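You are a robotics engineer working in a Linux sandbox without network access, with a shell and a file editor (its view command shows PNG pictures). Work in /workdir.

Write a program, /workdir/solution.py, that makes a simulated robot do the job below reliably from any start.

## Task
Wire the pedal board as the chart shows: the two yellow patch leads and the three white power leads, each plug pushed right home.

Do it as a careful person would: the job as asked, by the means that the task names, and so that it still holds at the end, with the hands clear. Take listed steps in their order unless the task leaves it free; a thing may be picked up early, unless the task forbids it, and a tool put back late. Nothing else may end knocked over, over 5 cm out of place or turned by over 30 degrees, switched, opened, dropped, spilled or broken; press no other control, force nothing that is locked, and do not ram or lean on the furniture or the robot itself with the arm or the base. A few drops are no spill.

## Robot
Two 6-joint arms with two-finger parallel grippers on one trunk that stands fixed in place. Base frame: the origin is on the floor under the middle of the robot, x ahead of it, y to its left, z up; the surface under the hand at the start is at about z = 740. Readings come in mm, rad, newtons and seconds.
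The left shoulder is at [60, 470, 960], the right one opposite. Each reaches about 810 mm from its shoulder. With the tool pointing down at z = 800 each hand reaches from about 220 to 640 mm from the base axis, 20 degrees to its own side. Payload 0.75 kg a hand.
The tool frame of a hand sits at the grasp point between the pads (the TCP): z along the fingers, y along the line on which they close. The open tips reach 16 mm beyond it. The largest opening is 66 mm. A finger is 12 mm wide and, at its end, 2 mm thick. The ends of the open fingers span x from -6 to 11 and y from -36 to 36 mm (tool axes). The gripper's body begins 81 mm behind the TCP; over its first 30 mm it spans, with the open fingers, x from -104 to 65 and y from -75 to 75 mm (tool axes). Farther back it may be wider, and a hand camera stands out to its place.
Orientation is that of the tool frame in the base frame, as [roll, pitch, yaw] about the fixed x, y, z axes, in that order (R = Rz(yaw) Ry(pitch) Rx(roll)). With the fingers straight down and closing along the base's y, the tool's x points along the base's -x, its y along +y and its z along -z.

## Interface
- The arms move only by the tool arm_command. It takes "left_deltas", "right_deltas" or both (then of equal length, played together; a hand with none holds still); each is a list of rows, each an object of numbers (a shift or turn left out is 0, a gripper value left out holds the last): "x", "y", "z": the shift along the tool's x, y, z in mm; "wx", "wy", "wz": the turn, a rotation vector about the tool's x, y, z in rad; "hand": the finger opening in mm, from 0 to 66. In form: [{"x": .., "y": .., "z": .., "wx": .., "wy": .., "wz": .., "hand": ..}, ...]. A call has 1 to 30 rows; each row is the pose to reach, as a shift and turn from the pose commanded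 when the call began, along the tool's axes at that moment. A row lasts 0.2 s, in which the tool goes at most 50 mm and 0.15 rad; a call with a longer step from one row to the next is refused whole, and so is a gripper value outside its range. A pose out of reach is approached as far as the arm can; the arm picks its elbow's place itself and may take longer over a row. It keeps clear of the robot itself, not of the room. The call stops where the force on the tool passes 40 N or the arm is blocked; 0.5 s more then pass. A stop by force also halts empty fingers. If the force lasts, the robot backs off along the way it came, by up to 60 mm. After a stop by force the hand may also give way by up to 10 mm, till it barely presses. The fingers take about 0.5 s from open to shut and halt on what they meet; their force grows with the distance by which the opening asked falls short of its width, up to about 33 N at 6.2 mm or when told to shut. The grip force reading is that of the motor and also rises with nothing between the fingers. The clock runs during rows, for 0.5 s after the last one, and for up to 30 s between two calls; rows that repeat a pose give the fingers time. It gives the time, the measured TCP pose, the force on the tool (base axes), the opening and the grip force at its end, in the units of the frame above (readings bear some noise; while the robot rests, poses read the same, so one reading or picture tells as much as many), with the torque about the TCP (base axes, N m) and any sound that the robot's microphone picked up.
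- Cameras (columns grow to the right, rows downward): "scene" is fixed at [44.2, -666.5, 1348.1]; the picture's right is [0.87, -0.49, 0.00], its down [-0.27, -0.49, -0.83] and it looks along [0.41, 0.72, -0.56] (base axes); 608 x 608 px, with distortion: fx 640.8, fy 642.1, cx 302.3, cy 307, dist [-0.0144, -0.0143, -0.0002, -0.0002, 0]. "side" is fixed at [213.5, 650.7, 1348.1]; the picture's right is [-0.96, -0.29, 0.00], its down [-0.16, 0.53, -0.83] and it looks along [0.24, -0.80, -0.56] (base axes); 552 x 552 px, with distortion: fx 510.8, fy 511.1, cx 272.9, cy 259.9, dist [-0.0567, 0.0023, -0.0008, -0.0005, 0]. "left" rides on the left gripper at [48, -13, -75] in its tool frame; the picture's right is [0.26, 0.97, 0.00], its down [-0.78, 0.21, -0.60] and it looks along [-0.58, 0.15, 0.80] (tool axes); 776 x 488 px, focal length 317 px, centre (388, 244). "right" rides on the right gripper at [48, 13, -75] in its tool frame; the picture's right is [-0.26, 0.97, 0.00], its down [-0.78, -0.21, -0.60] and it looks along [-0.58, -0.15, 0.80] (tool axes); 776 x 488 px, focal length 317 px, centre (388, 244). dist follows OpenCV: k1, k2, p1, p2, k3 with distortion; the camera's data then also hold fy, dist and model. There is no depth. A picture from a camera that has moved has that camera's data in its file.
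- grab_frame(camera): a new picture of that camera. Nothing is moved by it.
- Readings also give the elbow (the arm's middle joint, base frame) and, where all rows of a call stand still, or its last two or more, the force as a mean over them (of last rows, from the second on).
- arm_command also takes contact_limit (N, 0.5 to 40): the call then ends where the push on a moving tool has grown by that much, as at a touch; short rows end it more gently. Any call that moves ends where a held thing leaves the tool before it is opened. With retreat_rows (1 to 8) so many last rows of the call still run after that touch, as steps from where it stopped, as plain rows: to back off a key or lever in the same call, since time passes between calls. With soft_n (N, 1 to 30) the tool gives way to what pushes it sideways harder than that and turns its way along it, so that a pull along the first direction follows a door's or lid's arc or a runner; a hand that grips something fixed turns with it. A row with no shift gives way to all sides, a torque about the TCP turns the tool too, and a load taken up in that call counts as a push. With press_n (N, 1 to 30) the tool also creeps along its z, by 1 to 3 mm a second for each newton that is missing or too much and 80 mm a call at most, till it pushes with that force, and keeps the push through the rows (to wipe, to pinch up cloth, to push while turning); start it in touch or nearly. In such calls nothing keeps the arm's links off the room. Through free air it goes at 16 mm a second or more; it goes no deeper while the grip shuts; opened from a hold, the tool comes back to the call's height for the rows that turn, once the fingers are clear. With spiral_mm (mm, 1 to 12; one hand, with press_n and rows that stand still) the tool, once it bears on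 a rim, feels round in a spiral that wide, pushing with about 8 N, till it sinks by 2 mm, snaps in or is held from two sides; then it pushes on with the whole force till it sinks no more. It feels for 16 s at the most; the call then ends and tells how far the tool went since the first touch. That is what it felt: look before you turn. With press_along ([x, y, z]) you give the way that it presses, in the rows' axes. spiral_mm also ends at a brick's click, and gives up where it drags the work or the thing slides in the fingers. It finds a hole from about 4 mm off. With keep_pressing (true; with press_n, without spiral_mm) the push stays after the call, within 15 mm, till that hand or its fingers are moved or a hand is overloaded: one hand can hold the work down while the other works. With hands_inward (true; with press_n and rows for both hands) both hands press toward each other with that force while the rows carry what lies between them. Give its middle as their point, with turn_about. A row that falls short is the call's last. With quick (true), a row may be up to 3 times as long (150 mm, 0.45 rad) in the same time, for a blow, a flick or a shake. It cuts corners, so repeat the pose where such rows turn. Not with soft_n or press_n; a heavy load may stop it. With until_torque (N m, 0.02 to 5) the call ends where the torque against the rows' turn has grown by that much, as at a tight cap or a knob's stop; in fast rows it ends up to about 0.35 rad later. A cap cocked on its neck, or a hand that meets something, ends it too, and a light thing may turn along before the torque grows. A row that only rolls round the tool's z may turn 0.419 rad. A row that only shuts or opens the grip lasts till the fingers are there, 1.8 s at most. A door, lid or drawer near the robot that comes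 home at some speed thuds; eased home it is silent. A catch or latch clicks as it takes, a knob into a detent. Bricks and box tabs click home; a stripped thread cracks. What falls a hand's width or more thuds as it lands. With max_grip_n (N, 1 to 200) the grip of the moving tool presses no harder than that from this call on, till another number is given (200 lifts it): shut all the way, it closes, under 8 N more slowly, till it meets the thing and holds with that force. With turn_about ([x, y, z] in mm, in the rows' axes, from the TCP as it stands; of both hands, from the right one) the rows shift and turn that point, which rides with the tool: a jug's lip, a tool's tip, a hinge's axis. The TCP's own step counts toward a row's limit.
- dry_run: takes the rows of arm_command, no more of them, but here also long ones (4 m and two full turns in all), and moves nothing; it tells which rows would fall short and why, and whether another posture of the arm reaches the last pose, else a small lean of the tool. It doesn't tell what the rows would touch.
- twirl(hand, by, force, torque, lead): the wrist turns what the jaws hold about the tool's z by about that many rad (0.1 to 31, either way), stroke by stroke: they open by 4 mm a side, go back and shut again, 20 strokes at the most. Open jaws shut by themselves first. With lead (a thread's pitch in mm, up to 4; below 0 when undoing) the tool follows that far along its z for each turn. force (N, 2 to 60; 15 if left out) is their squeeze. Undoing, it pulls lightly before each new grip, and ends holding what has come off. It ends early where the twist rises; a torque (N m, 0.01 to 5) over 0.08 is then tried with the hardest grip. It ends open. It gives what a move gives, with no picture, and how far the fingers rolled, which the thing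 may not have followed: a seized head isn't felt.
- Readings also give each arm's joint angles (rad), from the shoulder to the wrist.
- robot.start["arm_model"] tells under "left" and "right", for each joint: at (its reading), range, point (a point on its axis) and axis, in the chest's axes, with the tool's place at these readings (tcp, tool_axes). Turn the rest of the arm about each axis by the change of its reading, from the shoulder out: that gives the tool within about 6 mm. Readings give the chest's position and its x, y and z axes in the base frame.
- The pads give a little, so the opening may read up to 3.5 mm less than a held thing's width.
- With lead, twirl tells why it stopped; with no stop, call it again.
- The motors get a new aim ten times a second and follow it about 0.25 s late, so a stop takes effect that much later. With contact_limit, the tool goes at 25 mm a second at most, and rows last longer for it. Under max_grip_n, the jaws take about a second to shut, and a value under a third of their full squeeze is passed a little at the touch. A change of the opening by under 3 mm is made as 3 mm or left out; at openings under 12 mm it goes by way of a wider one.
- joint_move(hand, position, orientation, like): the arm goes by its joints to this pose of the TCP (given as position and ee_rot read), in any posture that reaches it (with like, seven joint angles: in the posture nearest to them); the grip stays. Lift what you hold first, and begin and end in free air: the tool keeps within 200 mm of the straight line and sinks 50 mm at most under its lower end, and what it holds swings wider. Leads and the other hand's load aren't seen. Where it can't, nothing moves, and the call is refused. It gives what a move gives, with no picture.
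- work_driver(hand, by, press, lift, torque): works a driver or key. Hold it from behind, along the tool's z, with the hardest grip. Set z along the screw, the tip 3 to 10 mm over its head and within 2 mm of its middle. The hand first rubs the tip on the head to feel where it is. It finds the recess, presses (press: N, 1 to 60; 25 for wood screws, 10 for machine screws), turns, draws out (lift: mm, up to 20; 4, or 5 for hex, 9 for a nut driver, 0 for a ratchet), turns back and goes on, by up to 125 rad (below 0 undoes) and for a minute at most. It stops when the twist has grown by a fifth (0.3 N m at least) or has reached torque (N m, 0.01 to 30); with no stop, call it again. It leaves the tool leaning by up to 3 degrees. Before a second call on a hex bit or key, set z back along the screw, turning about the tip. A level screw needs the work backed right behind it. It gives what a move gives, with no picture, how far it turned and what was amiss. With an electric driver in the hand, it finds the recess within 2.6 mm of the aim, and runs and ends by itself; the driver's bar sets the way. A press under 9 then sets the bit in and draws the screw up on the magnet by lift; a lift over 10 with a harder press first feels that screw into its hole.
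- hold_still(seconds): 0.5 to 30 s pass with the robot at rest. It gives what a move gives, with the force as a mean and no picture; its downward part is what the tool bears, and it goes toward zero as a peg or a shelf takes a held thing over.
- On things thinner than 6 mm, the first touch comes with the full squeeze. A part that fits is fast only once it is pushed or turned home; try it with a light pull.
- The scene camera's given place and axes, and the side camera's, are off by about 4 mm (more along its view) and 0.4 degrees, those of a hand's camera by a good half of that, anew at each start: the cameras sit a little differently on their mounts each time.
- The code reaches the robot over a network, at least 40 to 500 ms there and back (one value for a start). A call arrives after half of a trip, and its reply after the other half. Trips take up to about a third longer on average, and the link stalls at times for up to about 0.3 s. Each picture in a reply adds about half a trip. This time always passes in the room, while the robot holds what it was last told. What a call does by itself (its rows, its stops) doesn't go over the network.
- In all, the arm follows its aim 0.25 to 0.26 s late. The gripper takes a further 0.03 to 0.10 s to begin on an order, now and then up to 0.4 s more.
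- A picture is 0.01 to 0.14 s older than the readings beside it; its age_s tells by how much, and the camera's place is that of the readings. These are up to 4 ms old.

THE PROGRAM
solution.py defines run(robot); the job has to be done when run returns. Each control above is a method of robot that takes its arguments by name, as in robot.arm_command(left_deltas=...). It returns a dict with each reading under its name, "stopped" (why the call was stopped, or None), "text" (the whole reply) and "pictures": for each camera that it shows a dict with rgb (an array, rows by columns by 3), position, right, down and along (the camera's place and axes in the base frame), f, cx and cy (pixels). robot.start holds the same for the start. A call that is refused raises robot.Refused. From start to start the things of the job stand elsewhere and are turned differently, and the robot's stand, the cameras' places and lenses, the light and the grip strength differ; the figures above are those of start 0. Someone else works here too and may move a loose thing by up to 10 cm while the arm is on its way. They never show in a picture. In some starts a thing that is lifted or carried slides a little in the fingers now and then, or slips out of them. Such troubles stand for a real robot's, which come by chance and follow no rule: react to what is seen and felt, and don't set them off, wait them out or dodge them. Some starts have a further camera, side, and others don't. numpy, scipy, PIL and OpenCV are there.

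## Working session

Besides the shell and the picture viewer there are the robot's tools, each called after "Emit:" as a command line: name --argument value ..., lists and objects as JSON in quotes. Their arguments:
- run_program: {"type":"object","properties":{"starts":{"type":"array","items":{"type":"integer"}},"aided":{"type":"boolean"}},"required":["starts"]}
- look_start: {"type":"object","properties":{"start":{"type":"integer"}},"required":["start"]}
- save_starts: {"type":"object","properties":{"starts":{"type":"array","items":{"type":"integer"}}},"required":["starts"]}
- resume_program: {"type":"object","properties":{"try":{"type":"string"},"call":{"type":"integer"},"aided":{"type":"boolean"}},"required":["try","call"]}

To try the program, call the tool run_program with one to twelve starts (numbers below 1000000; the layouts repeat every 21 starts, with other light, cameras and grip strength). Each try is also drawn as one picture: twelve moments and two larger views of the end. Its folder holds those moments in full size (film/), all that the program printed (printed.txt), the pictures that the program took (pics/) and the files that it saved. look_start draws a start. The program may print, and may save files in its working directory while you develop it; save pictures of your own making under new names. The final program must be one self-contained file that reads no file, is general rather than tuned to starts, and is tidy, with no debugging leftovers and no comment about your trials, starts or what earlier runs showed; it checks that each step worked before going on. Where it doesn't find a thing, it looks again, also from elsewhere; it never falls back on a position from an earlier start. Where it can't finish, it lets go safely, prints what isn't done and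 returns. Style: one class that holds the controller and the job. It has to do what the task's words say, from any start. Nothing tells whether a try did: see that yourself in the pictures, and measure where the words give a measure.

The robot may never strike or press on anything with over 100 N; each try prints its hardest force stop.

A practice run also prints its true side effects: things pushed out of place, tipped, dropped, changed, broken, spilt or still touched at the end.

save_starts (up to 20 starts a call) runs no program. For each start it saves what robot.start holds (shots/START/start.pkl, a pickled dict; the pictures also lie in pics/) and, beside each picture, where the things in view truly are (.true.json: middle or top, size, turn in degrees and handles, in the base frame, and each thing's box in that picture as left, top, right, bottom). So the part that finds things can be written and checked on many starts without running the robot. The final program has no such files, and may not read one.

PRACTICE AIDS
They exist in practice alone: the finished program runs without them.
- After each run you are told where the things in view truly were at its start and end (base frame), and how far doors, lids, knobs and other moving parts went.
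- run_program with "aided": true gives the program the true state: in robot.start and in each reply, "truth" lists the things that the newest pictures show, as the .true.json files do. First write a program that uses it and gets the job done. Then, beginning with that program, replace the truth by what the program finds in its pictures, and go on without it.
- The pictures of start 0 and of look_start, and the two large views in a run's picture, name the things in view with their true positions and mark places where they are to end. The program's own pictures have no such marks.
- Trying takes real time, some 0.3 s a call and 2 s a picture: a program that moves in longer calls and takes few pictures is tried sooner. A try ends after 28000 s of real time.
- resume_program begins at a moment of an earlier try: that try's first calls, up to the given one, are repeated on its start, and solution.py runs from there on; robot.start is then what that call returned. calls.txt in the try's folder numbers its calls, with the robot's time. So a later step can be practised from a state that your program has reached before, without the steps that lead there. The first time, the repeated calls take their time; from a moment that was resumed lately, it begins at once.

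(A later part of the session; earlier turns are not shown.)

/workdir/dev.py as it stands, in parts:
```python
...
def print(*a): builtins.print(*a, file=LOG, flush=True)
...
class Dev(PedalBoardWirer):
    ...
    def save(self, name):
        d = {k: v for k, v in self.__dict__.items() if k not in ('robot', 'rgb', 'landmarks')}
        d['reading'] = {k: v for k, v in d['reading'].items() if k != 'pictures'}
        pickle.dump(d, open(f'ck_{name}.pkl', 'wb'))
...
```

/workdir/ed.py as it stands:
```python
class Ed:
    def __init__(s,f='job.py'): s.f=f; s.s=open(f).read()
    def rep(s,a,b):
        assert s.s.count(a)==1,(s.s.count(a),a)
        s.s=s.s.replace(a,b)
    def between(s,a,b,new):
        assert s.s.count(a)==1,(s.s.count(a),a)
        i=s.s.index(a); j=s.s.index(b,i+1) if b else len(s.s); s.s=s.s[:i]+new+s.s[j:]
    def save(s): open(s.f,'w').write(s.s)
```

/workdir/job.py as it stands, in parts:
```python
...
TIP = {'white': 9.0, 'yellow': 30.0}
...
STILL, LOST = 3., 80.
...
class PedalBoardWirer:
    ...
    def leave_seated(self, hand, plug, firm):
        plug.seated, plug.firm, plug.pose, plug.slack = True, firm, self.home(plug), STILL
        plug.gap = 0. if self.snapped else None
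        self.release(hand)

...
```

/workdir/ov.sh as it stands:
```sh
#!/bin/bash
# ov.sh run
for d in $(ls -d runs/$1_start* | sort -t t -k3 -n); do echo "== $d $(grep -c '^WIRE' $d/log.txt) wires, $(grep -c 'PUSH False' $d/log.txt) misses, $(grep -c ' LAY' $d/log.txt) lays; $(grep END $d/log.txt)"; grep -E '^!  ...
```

```bash
cd /workdir && cat > gp.py <<'EOF'
import re,glob,sys,numpy as np
A={'y':[],'w':[]}
for d in sorted(sum((glob.glob(f'runs/{r}_start*') for r in sys.argv[1:]),[])):
    txt=open(d+'/log.txt').read();G={}
    for l in txt.split('\n'):
        if 'gaps' in l or l.startswith('INSPECT'):
            for m in re.finditer(r'([yw]-?\d+):(-?[\d.]+)',l):
                g=G.setdefault(m[1],[]);v=float(m[2])
                if not g or g[-1]!=v: g.append(v)
    for k,g in G.items():
        A[k[0]].append(g[-1])
        if sorted(g)[-1]>=.7: print(d[5:],k,g)
for k in A: print(k,np.percentile(A[k],[1,10,50,90,97,99]))
EOF
python3 gp.py 022 023 024; sed -n '/^RESEAT/,$p' runs/024_start60/log.txt | cut -c1-130 | head -24; grep -A32 '^WIRE .*FUZZ OUT' runs/024_start60/log.txt | grep -E '  F |PUSH' | tail -7 | cut -c1-130
```

```text
022_start13 y155 [20.1, 20.3, 20.1, 19.4, 20.4]
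022_start2 y-105 [1.3, 1.2, 1.1, -0.3, 0.1]
022_start20 w25 [0.7]
022_start8 y-25 [1.2, 0.1]
023_start17 w65 [0.0, 0.7, 1.0]
023_start31 y155 [0.0, -0.1, 0.1, -0.0, -0.1, 0.9, 0.7]
023_start40 y-25 [0.0, 0.5, 0.7]
023_start40 y155 [0.0, 7.5, 7.7, 0.1, -0.2, 6.4, 6.3, 0.2, 0.1, 0.2]
024_start43 y-155 [0.9, 1.2, 1.5, 1.2]
024_start53 w65 [0.0, -0.5, 3.0, -0.2, -0.1, -0.2, -0.4, 0.0]
024_start53 y-155 [0.0, -0.3, 0.0, -0.1, 0.2, 0.0, 0.2, 0.3, 0.5, 0.7, 0.8, 1.0, 1.1, 1.4, 1.3, 1.6, -0.4, 0.1]
024_start55 w-195 [4.8, 4.6, 0.1]
024_start60 y155 [1.0, 1.2, 1.3, 1.5, 0.4]
y [-0.6   -0.2    0.     0.2    0.572  1.01 ]
w [-0.3   -0.2    0.     0.2    0.382  0.588]
RESEAT 466 FUZZ OUT 1.5294182359768242
 PICK 466 left tilt 40 at [-2 155 0]
    look 468 left m=11 tcp [-20.0 154.9 67.4] corr [-0.4 0.3 0.1] [2 -0 -3] board [26.0 106.7 4.0] 137.1
     fit yellow [-0.8 154.8 0.1] [0.7 -0.4] 0.89
    look 470 left m=6 tcp [-20.1 157.3 28.3] corr [0.2 0.3 -0.1] [0 0 2] board [26.0 106.7 4.0] 137.2
     fit yellow [-1.0 154.8 0.4] [0.7 -0.9] 1.0
   picked -3.6 473 [-18.8 154.9 7.7]  F [-2.0 1.8 2.4] w 12.5 32.7
    look 474 left m=2 tcp [-18.8 155.1 7.9] corr [-0.0 0.2 0.2] [1 -1 -2] board [26.2 106.5 4.0] 138.2
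     fit yellow [18.5 -0.0 -7.7] [-0.1 -0.1] 0.73
      at   474 [29.6 0.5 0.1] [0.6 -0.2] F [-2.0 1.8 2.4] w 12.5 32.7
      F 13 475 [30.9 0.1 -0.1] [0.4 -0.2] F [-19.0 2.8 6.5] w 12.5 32.8
      F 16 476 [31.1 -0.0 -0.5] [0.3 -0.3] F [-23.5 2.8 6.4] w 12.5 33.4
      F 19 477 [31.8 -0.3 -0.7] [0.2 -0.2] F [-23.6 2.7 6.3] w 12.5 32.5
      F 22 478 [32.2 -0.3 -0.7] [0.3 -0.2] F [-25.7 2.8 5.3] w 12.5 33.3
      F  0 479 [32.2 -0.1 -0.6] [0.5 0.1] F [-8.0 4.7 6.7] w 12.5 33.2
 PUSH True snap False n 5 max 22 roll 0 q [0.51 0.54 1.97 -1.40 0.42 1.96] 479 [32.2 -0.1 -0.6] [0.5 0.1] F [-8.0 4.7 6.7] w 12.5 
 FAST 479 True
    look 483 right m=8 tcp [-133.9 -192.3 141.3] corr [0.2 -0.2 0.0] [-0 0 2] board [26.1 106.5 4.0] 137.4
     seen | gaps y-155:0.2 w-195:0.1
    look 486 left m=11 tcp [-117.7 -72.7 138.3] corr [0.2 -0.7 0.2] [-2 -0 2] board [25.9 106.6 3.9] 136.2
     seen | gaps y-25:-0.2 y-105:-0.3 y-155:0.2 w25:0.4 w-65:0.2 w-195:0.1
    look 488 left m=12 tcp [-111.9 84.3 140.3] corr [0.0 0.1 -0.2] [0 0 -0] board [25.9 106.6 3.9] 136.2
     seen | gaps y155:0.4 y-25:-0.2 y-105:-0.3 y-155:0.2 w25:0.0 w-65:0.2 w195:0.2 w105:0.1 w65:0.1 w-195:0.1
INSPECT 488 y155:0.4 y-25:-0.2 y-105:-0.3 y-155:0.2 w25:0.0 w-65:0.2 w195:0.2 w105:0.1 w65:0.1 w-195:0.1
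      F 19 382 [21.0 0.1 0.0] [0.1 -0.0] F [-21.7 1.9 2.7] w 12.5 33.5
      F 22 383 [21.7 0.4 0.2] [0.1 -0.1] F [-19.9 -2.1 -0.6] w 12.5 33.2
      F 25 384 [24.7 0.2 0.2] [0.0 0.1] F [-19.0 -2.1 -3.3] w 12.5 33.4
      F 25 385 [27.6 0.2 0.3] [0.0 0.1] F [-18.9 -3.0 -2.1] w 12.5 33.3
      F 25 386 [30.6 0.3 0.3] [-0.0 0.0] F [-20.6 -2.8 -2.8] w 12.5 32.6
      F  0 SNAP 387 [31.2 0.6 0.3] [0.2 -0.2] F [-6.3 4.4 4.3] w 12.5 32.6
 PUSH True snap True n 16 max 25 roll 0 q [0.51 0.52 1.99 -1.45 0.42 2.00] 387 [31.2 0.6 0.3] [0.2 -0.2] F [-6.3 4.4 4.3] w 12.5 3
```

```bash
cd /workdir && cat > e5.py <<'EOF'
from ed import Ed
e=Ed()
e.rep('''                force += 3
            if force > (16 if gap > 14 else 31 if TIP[kind] - 6 > gap > 1 else 22):
                break
''','''                force += 3
                if force > (16 if gap > 14 else 31 if TIP[kind] - 6 > gap > 1 else 22):
                    break
''')
e.rep("plug.firm, plug.slack, plug.turns = False, STILL, 0","plug.firm, plug.slack, plug.turns, plug.allowed = False, STILL, 0, 1.")
e.rep('''        self.leave_seated(hand, plug, True)
''','''        plug.allowed = 1.5
        self.leave_seated(hand, plug, True)
''')
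e.rep('''        return [plug for plug in self.plugs if not (plug.seated and plug.firm) or plug.gap is None or plug.gap > 1.5]''',
'''        return [plug for plug in self.plugs
                if not (plug.seated and plug.firm) or plug.gap is None or plug.gap > plug.allowed]''')
e.save()
EOF
python3 e5.py && cat job.py dev.py > solution.py && python3 -c "import solution" && rm -f log.txt; cp job.py old/job_v7.py
```

```text
(no output)
```

Emit:
run_program --starts '[51,67,74,76,53,55,80,81]' --aided true

```text
start 51: the program ran to its end; ended at 617 s after 375 calls; force stops 0; side effects: none; picture: runs/026_start51/film.png
truly, at the start (base frame, mm): yellow patch lead middle [305.0, 224.0, 743.0]; yellow patch plug middle [418.0, 236.0, 747.0], turned 84.0 degrees; yellow patch plug middle [413.0, 188.0, 747.0], turned 84.0 degrees; yellow patch lead middle [273.0, -50.0, 744.0]; yellow patch plug middle [370.0, 9.0, 747.0], turned 112.0 degrees; yellow patch plug middle [385.0, -35.0, 747.0], turned 108.0 degrees; white power lead middle [331.0, 334.0, 742.0]; white power plug middle [435.0, 380.0, 745.0], turned 101.0 degrees; white power plug middle [444.0, 333.0, 745.0], turned 101.0 degrees; white power lead middle [328.0, 115.0, 742.0]; white power plug middle [440.0, 132.0, 745.0], turned 86.0 degrees; white power plug middle [436.0, 84.0, 745.0], turned 86.0 degrees; white power lead middle [285.0, -123.0, 742.0]; white power plug middle [394.0, -107.0, 745.0], turned 89.0 degrees; white power plug middle [396.0, -154.0, 745.0], turned 85.0 degrees; blue-tipped pole piece middle [366.0, 505.0, 754.0], turned -90.0 degrees
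truly, at the end (base frame, mm): yellow patch lead middle [400.0, 234.0, 767.0]; yellow patch plug middle [503.0, 319.0, 786.0], turned 88.0 degrees; yellow patch plug middle [495.0, 139.0, 786.0], turned 88.0 degrees; yellow patch lead middle [383.0, 38.0, 766.0]; yellow patch plug middle [492.0, 59.0, 786.0], turned 88.0 degrees; yellow patch plug middle [490.0, 9.0, 786.0], turned 88.0 degrees; white power lead middle [385.0, 321.0, 764.0]; white power plug middle [494.0, 359.0, 786.0], turned 88.0 degrees; white power plug middle [490.0, 270.0, 786.0], turned 88.0 degrees; white power lead middle [378.0, 150.0, 764.0]; white power plug middle [487.0, 190.0, 786.0], turned 88.0 degrees; white power plug middle [484.0, 100.0, 786.0], turned 88.0 degrees; white power lead middle [399.0, 103.0, 766.0]; white power plug middle [489.0, 229.0, 786.0], turned 88.0 degrees; white power plug middle [479.0, -30.0, 786.0], turned 88.0 degrees; brown flat box left front ear middle [360.0, -362.0, 741.0], turned to -0.0 degrees (shut 90.0, open 0.0)
truly, parts that move: brown flat box left front ear turns from 90 (shut) to 0 (open) degrees: -0 at the start, -0 to -0 on the way, -0 at the end

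start 67: the program ran to its end; ended at 649 s after 383 calls; force stops 0; side effects: none; picture: runs/026_start67/film.png
truly, at the start (base frame, mm): yellow patch lead middle [261.0, 246.0, 743.0]; yellow patch plug middle [371.0, 269.0, 747.0], turned 89.0 degrees; yellow patch plug middle [371.0, 221.0, 747.0], turned 89.0 degrees; yellow patch lead middle [266.0, -27.0, 743.0]; yellow patch plug middle [349.0, 50.0, 747.0], turned 121.0 degrees; yellow patch plug middle [373.0, 9.0, 747.0], turned 121.0 degrees; white power lead middle [287.0, 416.0, 742.0]; white power plug middle [393.0, 376.0, 745.0], turned 57.0 degrees; white power plug middle [367.0, 336.0, 745.0], turned 57.0 degrees; white power lead middle [285.0, 169.0, 742.0]; white power plug middle [398.0, 182.0, 745.0], turned 84.0 degrees; white power plug middle [393.0, 134.0, 745.0], turned 84.0 degrees; white power lead middle [325.0, -109.0, 742.0]; white power plug middle [425.0, -55.0, 745.0], turned 106.0 degrees; white power plug middle [438.0, -102.0, 745.0], turned 106.0 degrees; pedal board middle [561.0, 140.0, 782.0], turned -96.0 degrees
truly, at the end (base frame, mm): yellow patch lead middle [409.0, 220.0, 767.0]; yellow patch plug middle [518.0, 300.0, 786.0], turned 84.0 degrees; yellow patch plug middle [500.0, 121.0, 786.0], turned 84.0 degrees; yellow patch lead middle [380.0, 26.0, 769.0]; yellow patch plug middle [491.0, 42.0, 786.0], turned 84.0 degrees; yellow patch plug middle [486.0, -8.0, 786.0], turned 84.0 degrees; white power lead middle [400.0, 304.0, 764.0]; white power plug middle [512.0, 341.0, 786.0], turned 84.0 degrees; white power plug middle [503.0, 252.0, 786.0], turned 84.0 degrees; white power lead middle [384.0, 135.0, 762.0]; white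 power plug middle [494.0, 172.0, 786.0], turned 84.0 degrees; white power plug middle [485.0, 83.0, 786.0], turned 84.0 degrees; white power lead middle [399.0, 92.0, 770.0]; white power plug middle [499.0, 212.0, 786.0], turned 85.0 degrees; white power plug middle [472.0, -47.0, 786.0], turned 84.0 degrees; brown flat box left front ear middle [360.0, -362.0, 741.0], turned to -0.0 degrees (shut 90.0, open 0.0)
truly, parts that move: brown flat box left front ear turns from 90 (shut) to 0 (open) degrees: -0 at the start, -0 to -0 on the way, -0 at the end

start 74: the program ran to its end; ended at 838 s after 435 calls; force stops 0; side effects: none; picture: runs/026_start74/film.png
truly, at the start (base frame, mm): yellow patch lead middle [322.0, 215.0, 745.0]; yellow patch plug middle [428.0, 247.0, 747.0], turned 97.0 degrees; yellow patch plug middle [435.0, 212.0, 747.0], turned 98.0 degrees; yellow patch lead middle [260.0, -16.0, 744.0]; yellow patch plug middle [351.0, 52.0, 747.0], turned 115.0 degrees; yellow patch plug middle [370.0, 7.0, 747.0], turned 111.0 degrees; white power lead middle [348.0, 317.0, 742.0]; white power plug middle [458.0, 346.0, 745.0], turned 93.0 degrees; white power plug middle [460.0, 298.0, 745.0], turned 92.0 degrees; white power lead middle [290.0, 208.0, 743.0]; white power plug middle [396.0, 170.0, 746.0], turned 59.0 degrees; white power plug middle [370.0, 126.0, 745.0], turned 59.0 degrees; white power lead middle [293.0, -56.0, 742.0]; white power plug middle [406.0, -46.0, 745.0], turned 84.0 degrees; white power plug middle [400.0, -94.0, 745.0], turned 82.0 degrees; blue-tipped pole piece middle [366.0, 505.0, 754.0], turned -90.0 degrees
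truly, at the end (base frame, mm): yellow patch lead middle [425.0, 172.0, 769.0]; yellow patch plug middle [530.0, 261.0, 786.0], turned 87.0 degrees; yellow patch plug middle [520.0, 81.0, 786.0], turned 87.0 degrees; yellow patch lead middle [410.0, -14.0, 760.0]; yellow patch plug middle [515.0, 1.0, 786.0], turned 87.0 degrees; yellow patch plug middle [513.0, -49.0, 786.0], turned 87.0 degrees; white power lead middle [412.0, 259.0, 764.0]; white power plug middle [522.0, 301.0, 786.0], turned 87.0 degrees; white power plug middle [517.0, 211.0, 786.0], turned 87.0 degrees; white power lead middle [413.0, 100.0, 766.0]; white power plug middle [512.0, 131.0, 786.0], turned 87.0 degrees; white power plug middle [507.0, 42.0, 786.0], turned 87.0 degrees; white power lead middle [421.0, 49.0, 773.0]; white power plug middle [515.0, 171.0, 786.0], turned 87.0 degrees; white power plug middle [500.0, -88.0, 786.0], turned 86.0 degrees; brown flat box left front ear middle [360.0, -362.0, 741.0], turned to -0.0 degrees (shut 90.0, open 0.0)
truly, parts that move: brown flat box left front ear turns from 90 (shut) to 0 (open) degrees: -0 at the start, -0 to -0 on the way, -0 at the end

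start 76: the program ran to its end; ended at 652 s after 408 calls; force stops 0; side effects: none; picture: runs/026_start76/film.png
truly, at the start (base frame, mm): yellow patch lead middle [300.0, 238.0, 743.0]; yellow patch plug middle [413.0, 241.0, 747.0], turned 79.0 degrees; yellow patch plug middle [404.0, 194.0, 747.0], turned 79.0 degrees; yellow patch lead middle [353.0, 33.0, 743.0]; yellow patch plug middle [466.0, 19.0, 747.0], turned 70.0 degrees; yellow patch plug middle [449.0, -26.0, 747.0], turned 70.0 degrees; white power lead middle [341.0, 335.0, 742.0]; white power plug middle [442.0, 386.0, 745.0], turned 104.0 degrees; white power plug middle [454.0, 339.0, 745.0], turned 104.0 degrees; white power lead middle [350.0, 137.0, 742.0]; white power plug middle [462.0, 128.0, 745.0], turned 73.0 degrees; white power plug middle [448.0, 82.0, 745.0], turned 73.0 degrees; white power lead middle [338.0, -60.0, 742.0]; white power plug middle [450.0, -75.0, 745.0], turned 70.0 degrees; white power plug middle [434.0, -120.0, 745.0], turned 70.0 degrees; blue-tipped pole piece middle [416.0, 505.0, 754.0], turned -90.0 degrees
truly, at the end (base frame, mm): yellow patch lead middle [433.0, 157.0, 767.0]; yellow patch plug middle [524.0, 257.0, 786.0], turned 96.0 degrees; yellow patch plug middle [542.0, 78.0, 786.0], turned 95.0 degrees; yellow patch lead middle [445.0, -38.0, 765.0]; yellow patch plug middle [550.0, -2.0, 786.0], turned 96.0 degrees; yellow patch plug middle [555.0, -51.0, 786.0], turned 96.0 degrees; white power lead middle [408.0, 239.0, 765.0]; white power plug middle [510.0, 296.0, 786.0], turned 96.0 degrees; white power plug middle [519.0, 206.0, 786.0], turned 96.0 degrees; white power lead middle [425.0, 68.0, 762.0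]; white power plug middle [527.0, 127.0, 786.0], turned 96.0 degrees; white power plug middle [536.0, 37.0, 786.0], turned 96.0 degrees; white power lead middle [449.0, 28.0, 773.0]; white power plug middle [522.0, 166.0, 787.0], turned 96.0 degrees; white power plug middle [549.0, -92.0, 786.0], turned 95.0 degrees; red-tipped pole piece middle [380.0, 505.0, 754.0], turned -90.0 degrees
truly, parts that move: brown flat box inner wall turns from 90 (shut) to 0 (open) degrees: -0 at the start, -0 to -0 on the way, -0 at the end; brown flat box left front ear turns from 90 (shut) to 0 (open) degrees: -0 at the start, -0 to -0 on the way, -0 at the end

start 53: the program ran to its end; ended at 881 s after 446 calls; force stops 0; side effects: none; picture: runs/026_start53/film.png
truly, at the start (base frame, mm): yellow patch lead middle [322.0, 215.0, 745.0]; yellow patch plug middle [429.0, 247.0, 747.0], turned 97.0 degrees; yellow patch plug middle [435.0, 212.0, 747.0], turned 98.0 degrees; yellow patch lead middle [259.0, -16.0, 744.0]; yellow patch plug middle [351.0, 52.0, 747.0], turned 115.0 degrees; yellow patch plug middle [370.0, 7.0, 747.0], turned 111.0 degrees; white power lead middle [349.0, 317.0, 742.0]; white power plug middle [458.0, 346.0, 745.0], turned 92.0 degrees; white power plug middle [460.0, 298.0, 745.0], turned 92.0 degrees; white power lead middle [291.0, 208.0, 743.0]; white power plug middle [396.0, 170.0, 746.0], turned 59.0 degrees; white power plug middle [370.0, 126.0, 745.0], turned 59.0 degrees; white power lead middle [293.0, -56.0, 742.0]; white power plug middle [406.0, -46.0, 745.0], turned 84.0 degrees; white power plug middle [400.0, -94.0, 745.0], turned 82.0 degrees; pedal board middle [580.0, 103.0, 782.0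], turned -93.0 degrees
truly, at the end (base frame, mm): yellow patch lead middle [425.0, 171.0, 768.0]; yellow patch plug middle [530.0, 260.0, 786.0], turned 87.0 degrees; yellow patch plug middle [520.0, 81.0, 786.0], turned 87.0 degrees; yellow patch lead middle [409.0, -10.0, 762.0]; yellow patch plug middle [515.0, 1.0, 786.0], turned 87.0 degrees; yellow patch plug middle [513.0, -49.0, 786.0], turned 87.0 degrees; white power lead middle [412.0, 260.0, 764.0]; white power plug middle [522.0, 301.0, 786.0], turned 87.0 degrees; white power plug middle [517.0, 211.0, 786.0], turned 87.0 degrees; white power lead middle [413.0, 100.0, 766.0]; white power plug middle [513.0, 131.0, 786.0], turned 87.0 degrees; white power plug middle [508.0, 42.0, 786.0], turned 87.0 degrees; white power lead middle [421.0, 48.0, 773.0]; white power plug middle [515.0, 171.0, 786.0], turned 87.0 degrees; white power plug middle [501.0, -88.0, 786.0], turned 86.0 degrees; brown flat box left front ear middle [360.0, -362.0, 741.0], turned to -0.0 degrees (shut 90.0, open 0.0)
truly, parts that move: brown flat box left front ear turns from 90 (shut) to 0 (open) degrees: -0 at the start, -0 to -0 on the way, -0 at the end

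start 55: the program ran to its end; ended at 619 s after 384 calls; force stops 0; side effects: none; picture: runs/026_start55/film.png
truly, at the start (base frame, mm): yellow patch lead middle [300.0, 239.0, 743.0]; yellow patch plug middle [413.0, 241.0, 747.0], turned 79.0 degrees; yellow patch plug middle [404.0, 194.0, 747.0], turned 79.0 degrees; yellow patch lead middle [353.0, 34.0, 743.0]; yellow patch plug middle [466.0, 19.0, 747.0], turned 70.0 degrees; yellow patch plug middle [449.0, -26.0, 747.0], turned 70.0 degrees; white power lead middle [341.0, 335.0, 742.0]; white power plug middle [442.0, 386.0, 745.0], turned 104.0 degrees; white power plug middle [454.0, 339.0, 745.0], turned 104.0 degrees; white power lead middle [350.0, 137.0, 742.0]; white power plug middle [462.0, 128.0, 745.0], turned 73.0 degrees; white power plug middle [448.0, 82.0, 745.0], turned 73.0 degrees; white power lead middle [338.0, -60.0, 742.0]; white power plug middle [450.0, -74.0, 745.0], turned 70.0 degrees; white power plug middle [434.0, -120.0, 745.0], turned 70.0 degrees; red-tipped pole piece middle [380.0, 505.0, 754.0], turned -90.0 degrees
truly, at the end (base frame, mm): yellow patch lead middle [432.0, 158.0, 767.0]; yellow patch plug middle [523.0, 258.0, 786.0], turned 95.0 degrees; yellow patch plug middle [540.0, 79.0, 786.0], turned 95.0 degrees; yellow patch lead middle [442.0, -36.0, 765.0]; yellow patch plug middle [547.0, -1.0, 786.0], turned 95.0 degrees; yellow patch plug middle [552.0, -51.0, 786.0], turned 95.0 degrees; white power lead middle [407.0, 239.0, 765.0]; white power plug middle [509.0, 297.0, 786.0], turned 96.0 degrees; white power plug middle [517.0, 207.0, 786.0], turned 95.0 degrees; white power lead middle [423.0, 71.0, 763.0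]; white power plug middle [525.0, 128.0, 786.0], turned 95.0 degrees; white power plug middle [533.0, 38.0, 786.0], turned 95.0 degrees; white power lead middle [446.0, 29.0, 773.0]; white power plug middle [521.0, 167.0, 786.0], turned 96.0 degrees; white power plug middle [545.0, -91.0, 786.0], turned 95.0 degrees; brown flat box inner wall middle [363.0, -480.0, 741.0], turned to -0.0 degrees (shut 90.0, open 0.0)
truly, parts that move: brown flat box inner wall turns from 90 (shut) to 0 (open) degrees: -0 at the start, -0 to -0 on the way, -0 at the end; brown flat box left front ear turns from 90 (shut) to 0 (open) degrees: -0 at the start, -0 to -0 on the way, -0 at the end

start 80: the program ran to its end; ended at 598 s after 371 calls; force stops 0; side effects: none; picture: runs/026_start80/film.png
truly, at the start (base frame, mm): yellow patch lead middle [286.0, 134.0, 743.0]; yellow patch plug middle [398.0, 121.0, 747.0], turned 71.0 degrees; yellow patch plug middle [383.0, 76.0, 747.0], turned 71.0 degrees; yellow patch lead middle [283.0, -79.0, 746.0]; yellow patch plug middle [392.0, -124.0, 747.0], turned 57.0 degrees; yellow patch plug middle [354.0, -162.0, 747.0], turned 57.0 degrees; white power lead middle [338.0, 262.0, 742.0]; white power plug middle [451.0, 266.0, 745.0], turned 80.0 degrees; white power plug middle [442.0, 219.0, 745.0], turned 80.0 degrees; white power lead middle [352.0, -83.0, 743.0]; white power plug middle [454.0, -46.0, 745.0], turned 92.0 degrees; white power plug middle [469.0, -94.0, 745.0], turned 96.0 degrees; white power lead middle [365.0, -150.0, 743.0]; white power plug middle [476.0, -171.0, 745.0], turned 67.0 degrees; white power plug middle [457.0, -215.0, 745.0], turned 67.0 degrees; blue-tipped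 pole piece middle [366.0, 355.0, 754.0], turned -90.0 degrees
truly, at the end (base frame, mm): yellow patch lead middle [427.0, 57.0, 767.0]; yellow patch plug middle [531.0, 144.0, 786.0], turned 88.0 degrees; yellow patch plug middle [522.0, -36.0, 786.0], turned 87.0 degrees; yellow patch lead middle [431.0, -91.0, 773.0]; yellow patch plug middle [519.0, -116.0, 786.0], turned 87.0 degrees; yellow patch plug middle [516.0, -166.0, 786.0], turned 87.0 degrees; white power lead middle [413.0, 143.0, 764.0]; white power plug middle [522.0, 184.0, 786.0], turned 87.0 degrees; white power plug middle [518.0, 94.0, 786.0], turned 87.0 degrees; white power lead middle [416.0, -28.0, 763.0]; white power plug middle [514.0, 14.0, 786.0], turned 88.0 degrees; white power plug middle [510.0, -75.0, 786.0], turned 87.0 degrees; white power lead middle [426.0, -74.0, 771.0]; white power plug middle [516.0, 54.0, 786.0], turned 90.0 degrees; white power plug middle [504.0, -205.0, 786.0], turned 87.0 degrees; blue-tipped pole piece middle [330.0, 415.0, 754.0], turned -90.0 degrees
truly, parts that move: brown flat box left front ear turns from 90 (shut) to 0 (open) degrees: -0 at the start, -0 to -0 on the way, -0 at the end

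start 81: the program ran to its end; ended at 946 s after 473 calls; force stops 0; side effects: none; picture: runs/026_start81/film.png
truly, at the start (base frame, mm): yellow patch lead middle [345.0, 250.0, 743.0]; yellow patch plug middle [461.0, 251.0, 747.0], turned 66.0 degrees; yellow patch plug middle [442.0, 208.0, 747.0], turned 66.0 degrees; yellow patch lead middle [282.0, 87.0, 744.0]; yellow patch plug middle [392.0, 113.0, 747.0], turned 91.0 degrees; yellow patch plug middle [393.0, 65.0, 747.0], turned 91.0 degrees; white power lead middle [270.0, 289.0, 742.0]; white power plug middle [383.0, 281.0, 745.0], turned 74.0 degrees; white power plug middle [369.0, 235.0, 745.0], turned 74.0 degrees; white power lead middle [354.0, 112.0, 742.0]; white power plug middle [465.0, 134.0, 745.0], turned 89.0 degrees; white power plug middle [465.0, 86.0, 745.0], turned 89.0 degrees; white power lead middle [366.0, -19.0, 742.0]; white power plug middle [478.0, -36.0, 745.0], turned 69.0 degrees; white power plug middle [460.0, -81.0, 745.0], turned 69.0 degrees; red-tipped pole piece middle [380.0, 505.0, 754.0], turned -90.0 degrees
truly, at the end (base frame, mm): yellow patch lead middle [443.0, 199.0, 773.0]; yellow patch plug middle [529.0, 298.0, 786.0], turned 98.0 degrees; yellow patch plug middle [554.0, 120.0, 786.0], turned 97.0 degrees; yellow patch lead middle [461.0, 1.0, 767.0]; yellow patch plug middle [565.0, 41.0, 786.0], turned 98.0 degrees; yellow patch plug middle [572.0, -9.0, 786.0], turned 98.0 degrees; white power lead middle [429.0, 283.0, 776.0]; white power plug middle [514.0, 336.0, 786.0], turned 99.0 degrees; white power plug middle [525.0, 248.0, 786.0], turned 96.0 degrees; white power lead middle [437.0, 112.0, 763.0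]; white power plug middle [537.0, 168.0, 786.0], turned 98.0 degrees; white power plug middle [549.0, 79.0, 786.0], turned 98.0 degrees; white power lead middle [464.0, 68.0, 771.0]; white power plug middle [532.0, 207.0, 786.0], turned 98.0 degrees; white power plug middle [567.0, -50.0, 786.0], turned 97.0 degrees; red-tipped pole piece middle [380.0, 505.0, 754.0], turned -90.0 degrees
truly, parts that move: brown flat box inner wall turns from 90 (shut) to 0 (open) degrees: -0 at the start, -0 to -0 on the way, -0 at the end; brown flat box left front ear turns from 90 (shut) to 0 (open) degrees: -0 at the start, -0 to -0 on the way, -0 at the end
```

```bash
cd /workdir && ./ov.sh 026 2>&1 | cut -c1-220 | head -80; wc -l job.py dev.py
```

```text
== runs/026_start51 12 wires, 0 misses, 2 lays; END real 930 calls 374
INSPECT 373 y-105:0.1 y-155:-0.0 y155:0.3 y-25:-0.3 w25:0.0 w-65:0.2 w195:-0.1 w105:0.0 w65:-0.0 w-195:-0.2
== runs/026_start53 13 wires, 0 misses, 2 lays; END real 1189 calls 446
! SETBACK 110 ['pick', 'pinch', 'settle', 'go', 'go']
Setback: the arm did not get there
! TEXT 111 right hand out of reach, approached as far as the arm can: row 1 (row 1: the arm can't take that pose from this posture; short by 0.0 mm and 0.052 rad)
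! SETBACK 112 ['advance', 'recover', 'release', 'go', 'go']
Setback: the arm did not get there
! SETBACK 114 ['advance', 'recover', 'release', 'go', 'go']
Setback: the arm did not get there
! SETBACK 116 ['advance', 'recover', 'release', 'go', 'go']
INSPECT 445 y-105:0.3 y-155:0.2 y155:-0.1 y-25:0.1 w65:-0.2 w-195:-0.3 w195:-0.2 w105:0.1 w25:-0.1 w-65:-0.0
== runs/026_start55 13 wires, 0 misses, 3 lays; END real 935 calls 384
INSPECT 383 y155:0.1 y-25:-0.1 y-105:-0.0 y-155:-0.1 w25:-0.1 w-65:0.0 w65:-0.2 w-195:-0.1 w195:-0.2 w105:-0.1
== runs/026_start67 11 wires, 1 misses, 1 lays; END real 959 calls 382
INSPECT 381 y155:0.2 y-25:-0.2 y-105:-0.3 y-155:0.1 w65:-0.1 w-195:-0.3 w195:0.0 w105:-0.1 w25:0.0 w-65:0.1
== runs/026_start74 13 wires, 0 misses, 2 lays; END real 1171 calls 435
! SETBACK 114 ['wire', 'wire', 'pick', 'pick', 'pinch']
Setback: something is in the way of the fingers
! TEXT 115 right hand out of reach, approached as far as the arm can: row 1 (row 1: the arm can't take that pose from this posture; short by 0.0 mm and 0.052 rad)
! SETBACK 116 ['advance', 'recover', 'release', 'go', 'go']
Setback: the arm did not get there
! SETBACK 118 ['advance', 'recover', 'release', 'go', 'go']
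Setback: the arm did not get there
! SETBACK 120 ['advance', 'recover', 'release', 'go', 'go']
INSPECT 434 y-105:0.4 y-155:0.0 y155:0.0 y-25:0.0 w25:-0.0 w-65:0.2 w195:-0.2 w105:-0.2 w65:-0.2 w-195:-0.2
== runs/026_start76 13 wires, 1 misses, 3 lays; END real 958 calls 408
INSPECT 407 y155:0.1 y-25:-0.1 y-105:-0.0 y-155:0.2 w25:-0.0 w-65:0.1 w65:-0.3 w-195:-0.2 w195:-0.1 w105:-0.1
== runs/026_start80 12 wires, 0 misses, 0 lays; END real 1031 calls 371
! SLIDE 243 DELAY IN site 0 by [-25 45]
! SLIDE 257 DELAY IN site -19 by [-33 30]
INSPECT 370 y-105:-0.0 y-155:-0.1 y155:0.0 y-25:-0.2 w25:0.0 w-65:0.1 w195:0.1 w105:-0.1 w65:0.2 w-195:-0.0
== runs/026_start81 15 wires, 0 misses, 5 lays; END real 1296 calls 473
INSPECT 472 y155:0.2 y-25:0.1 y-105:0.1 y-155:0.2 w25:0.2 w-65:-0.1 w65:-0.2 w-195:-0.1 w195:0.0 w105:0.6
 1262 job.py
  122 dev.py
 1384 total
```

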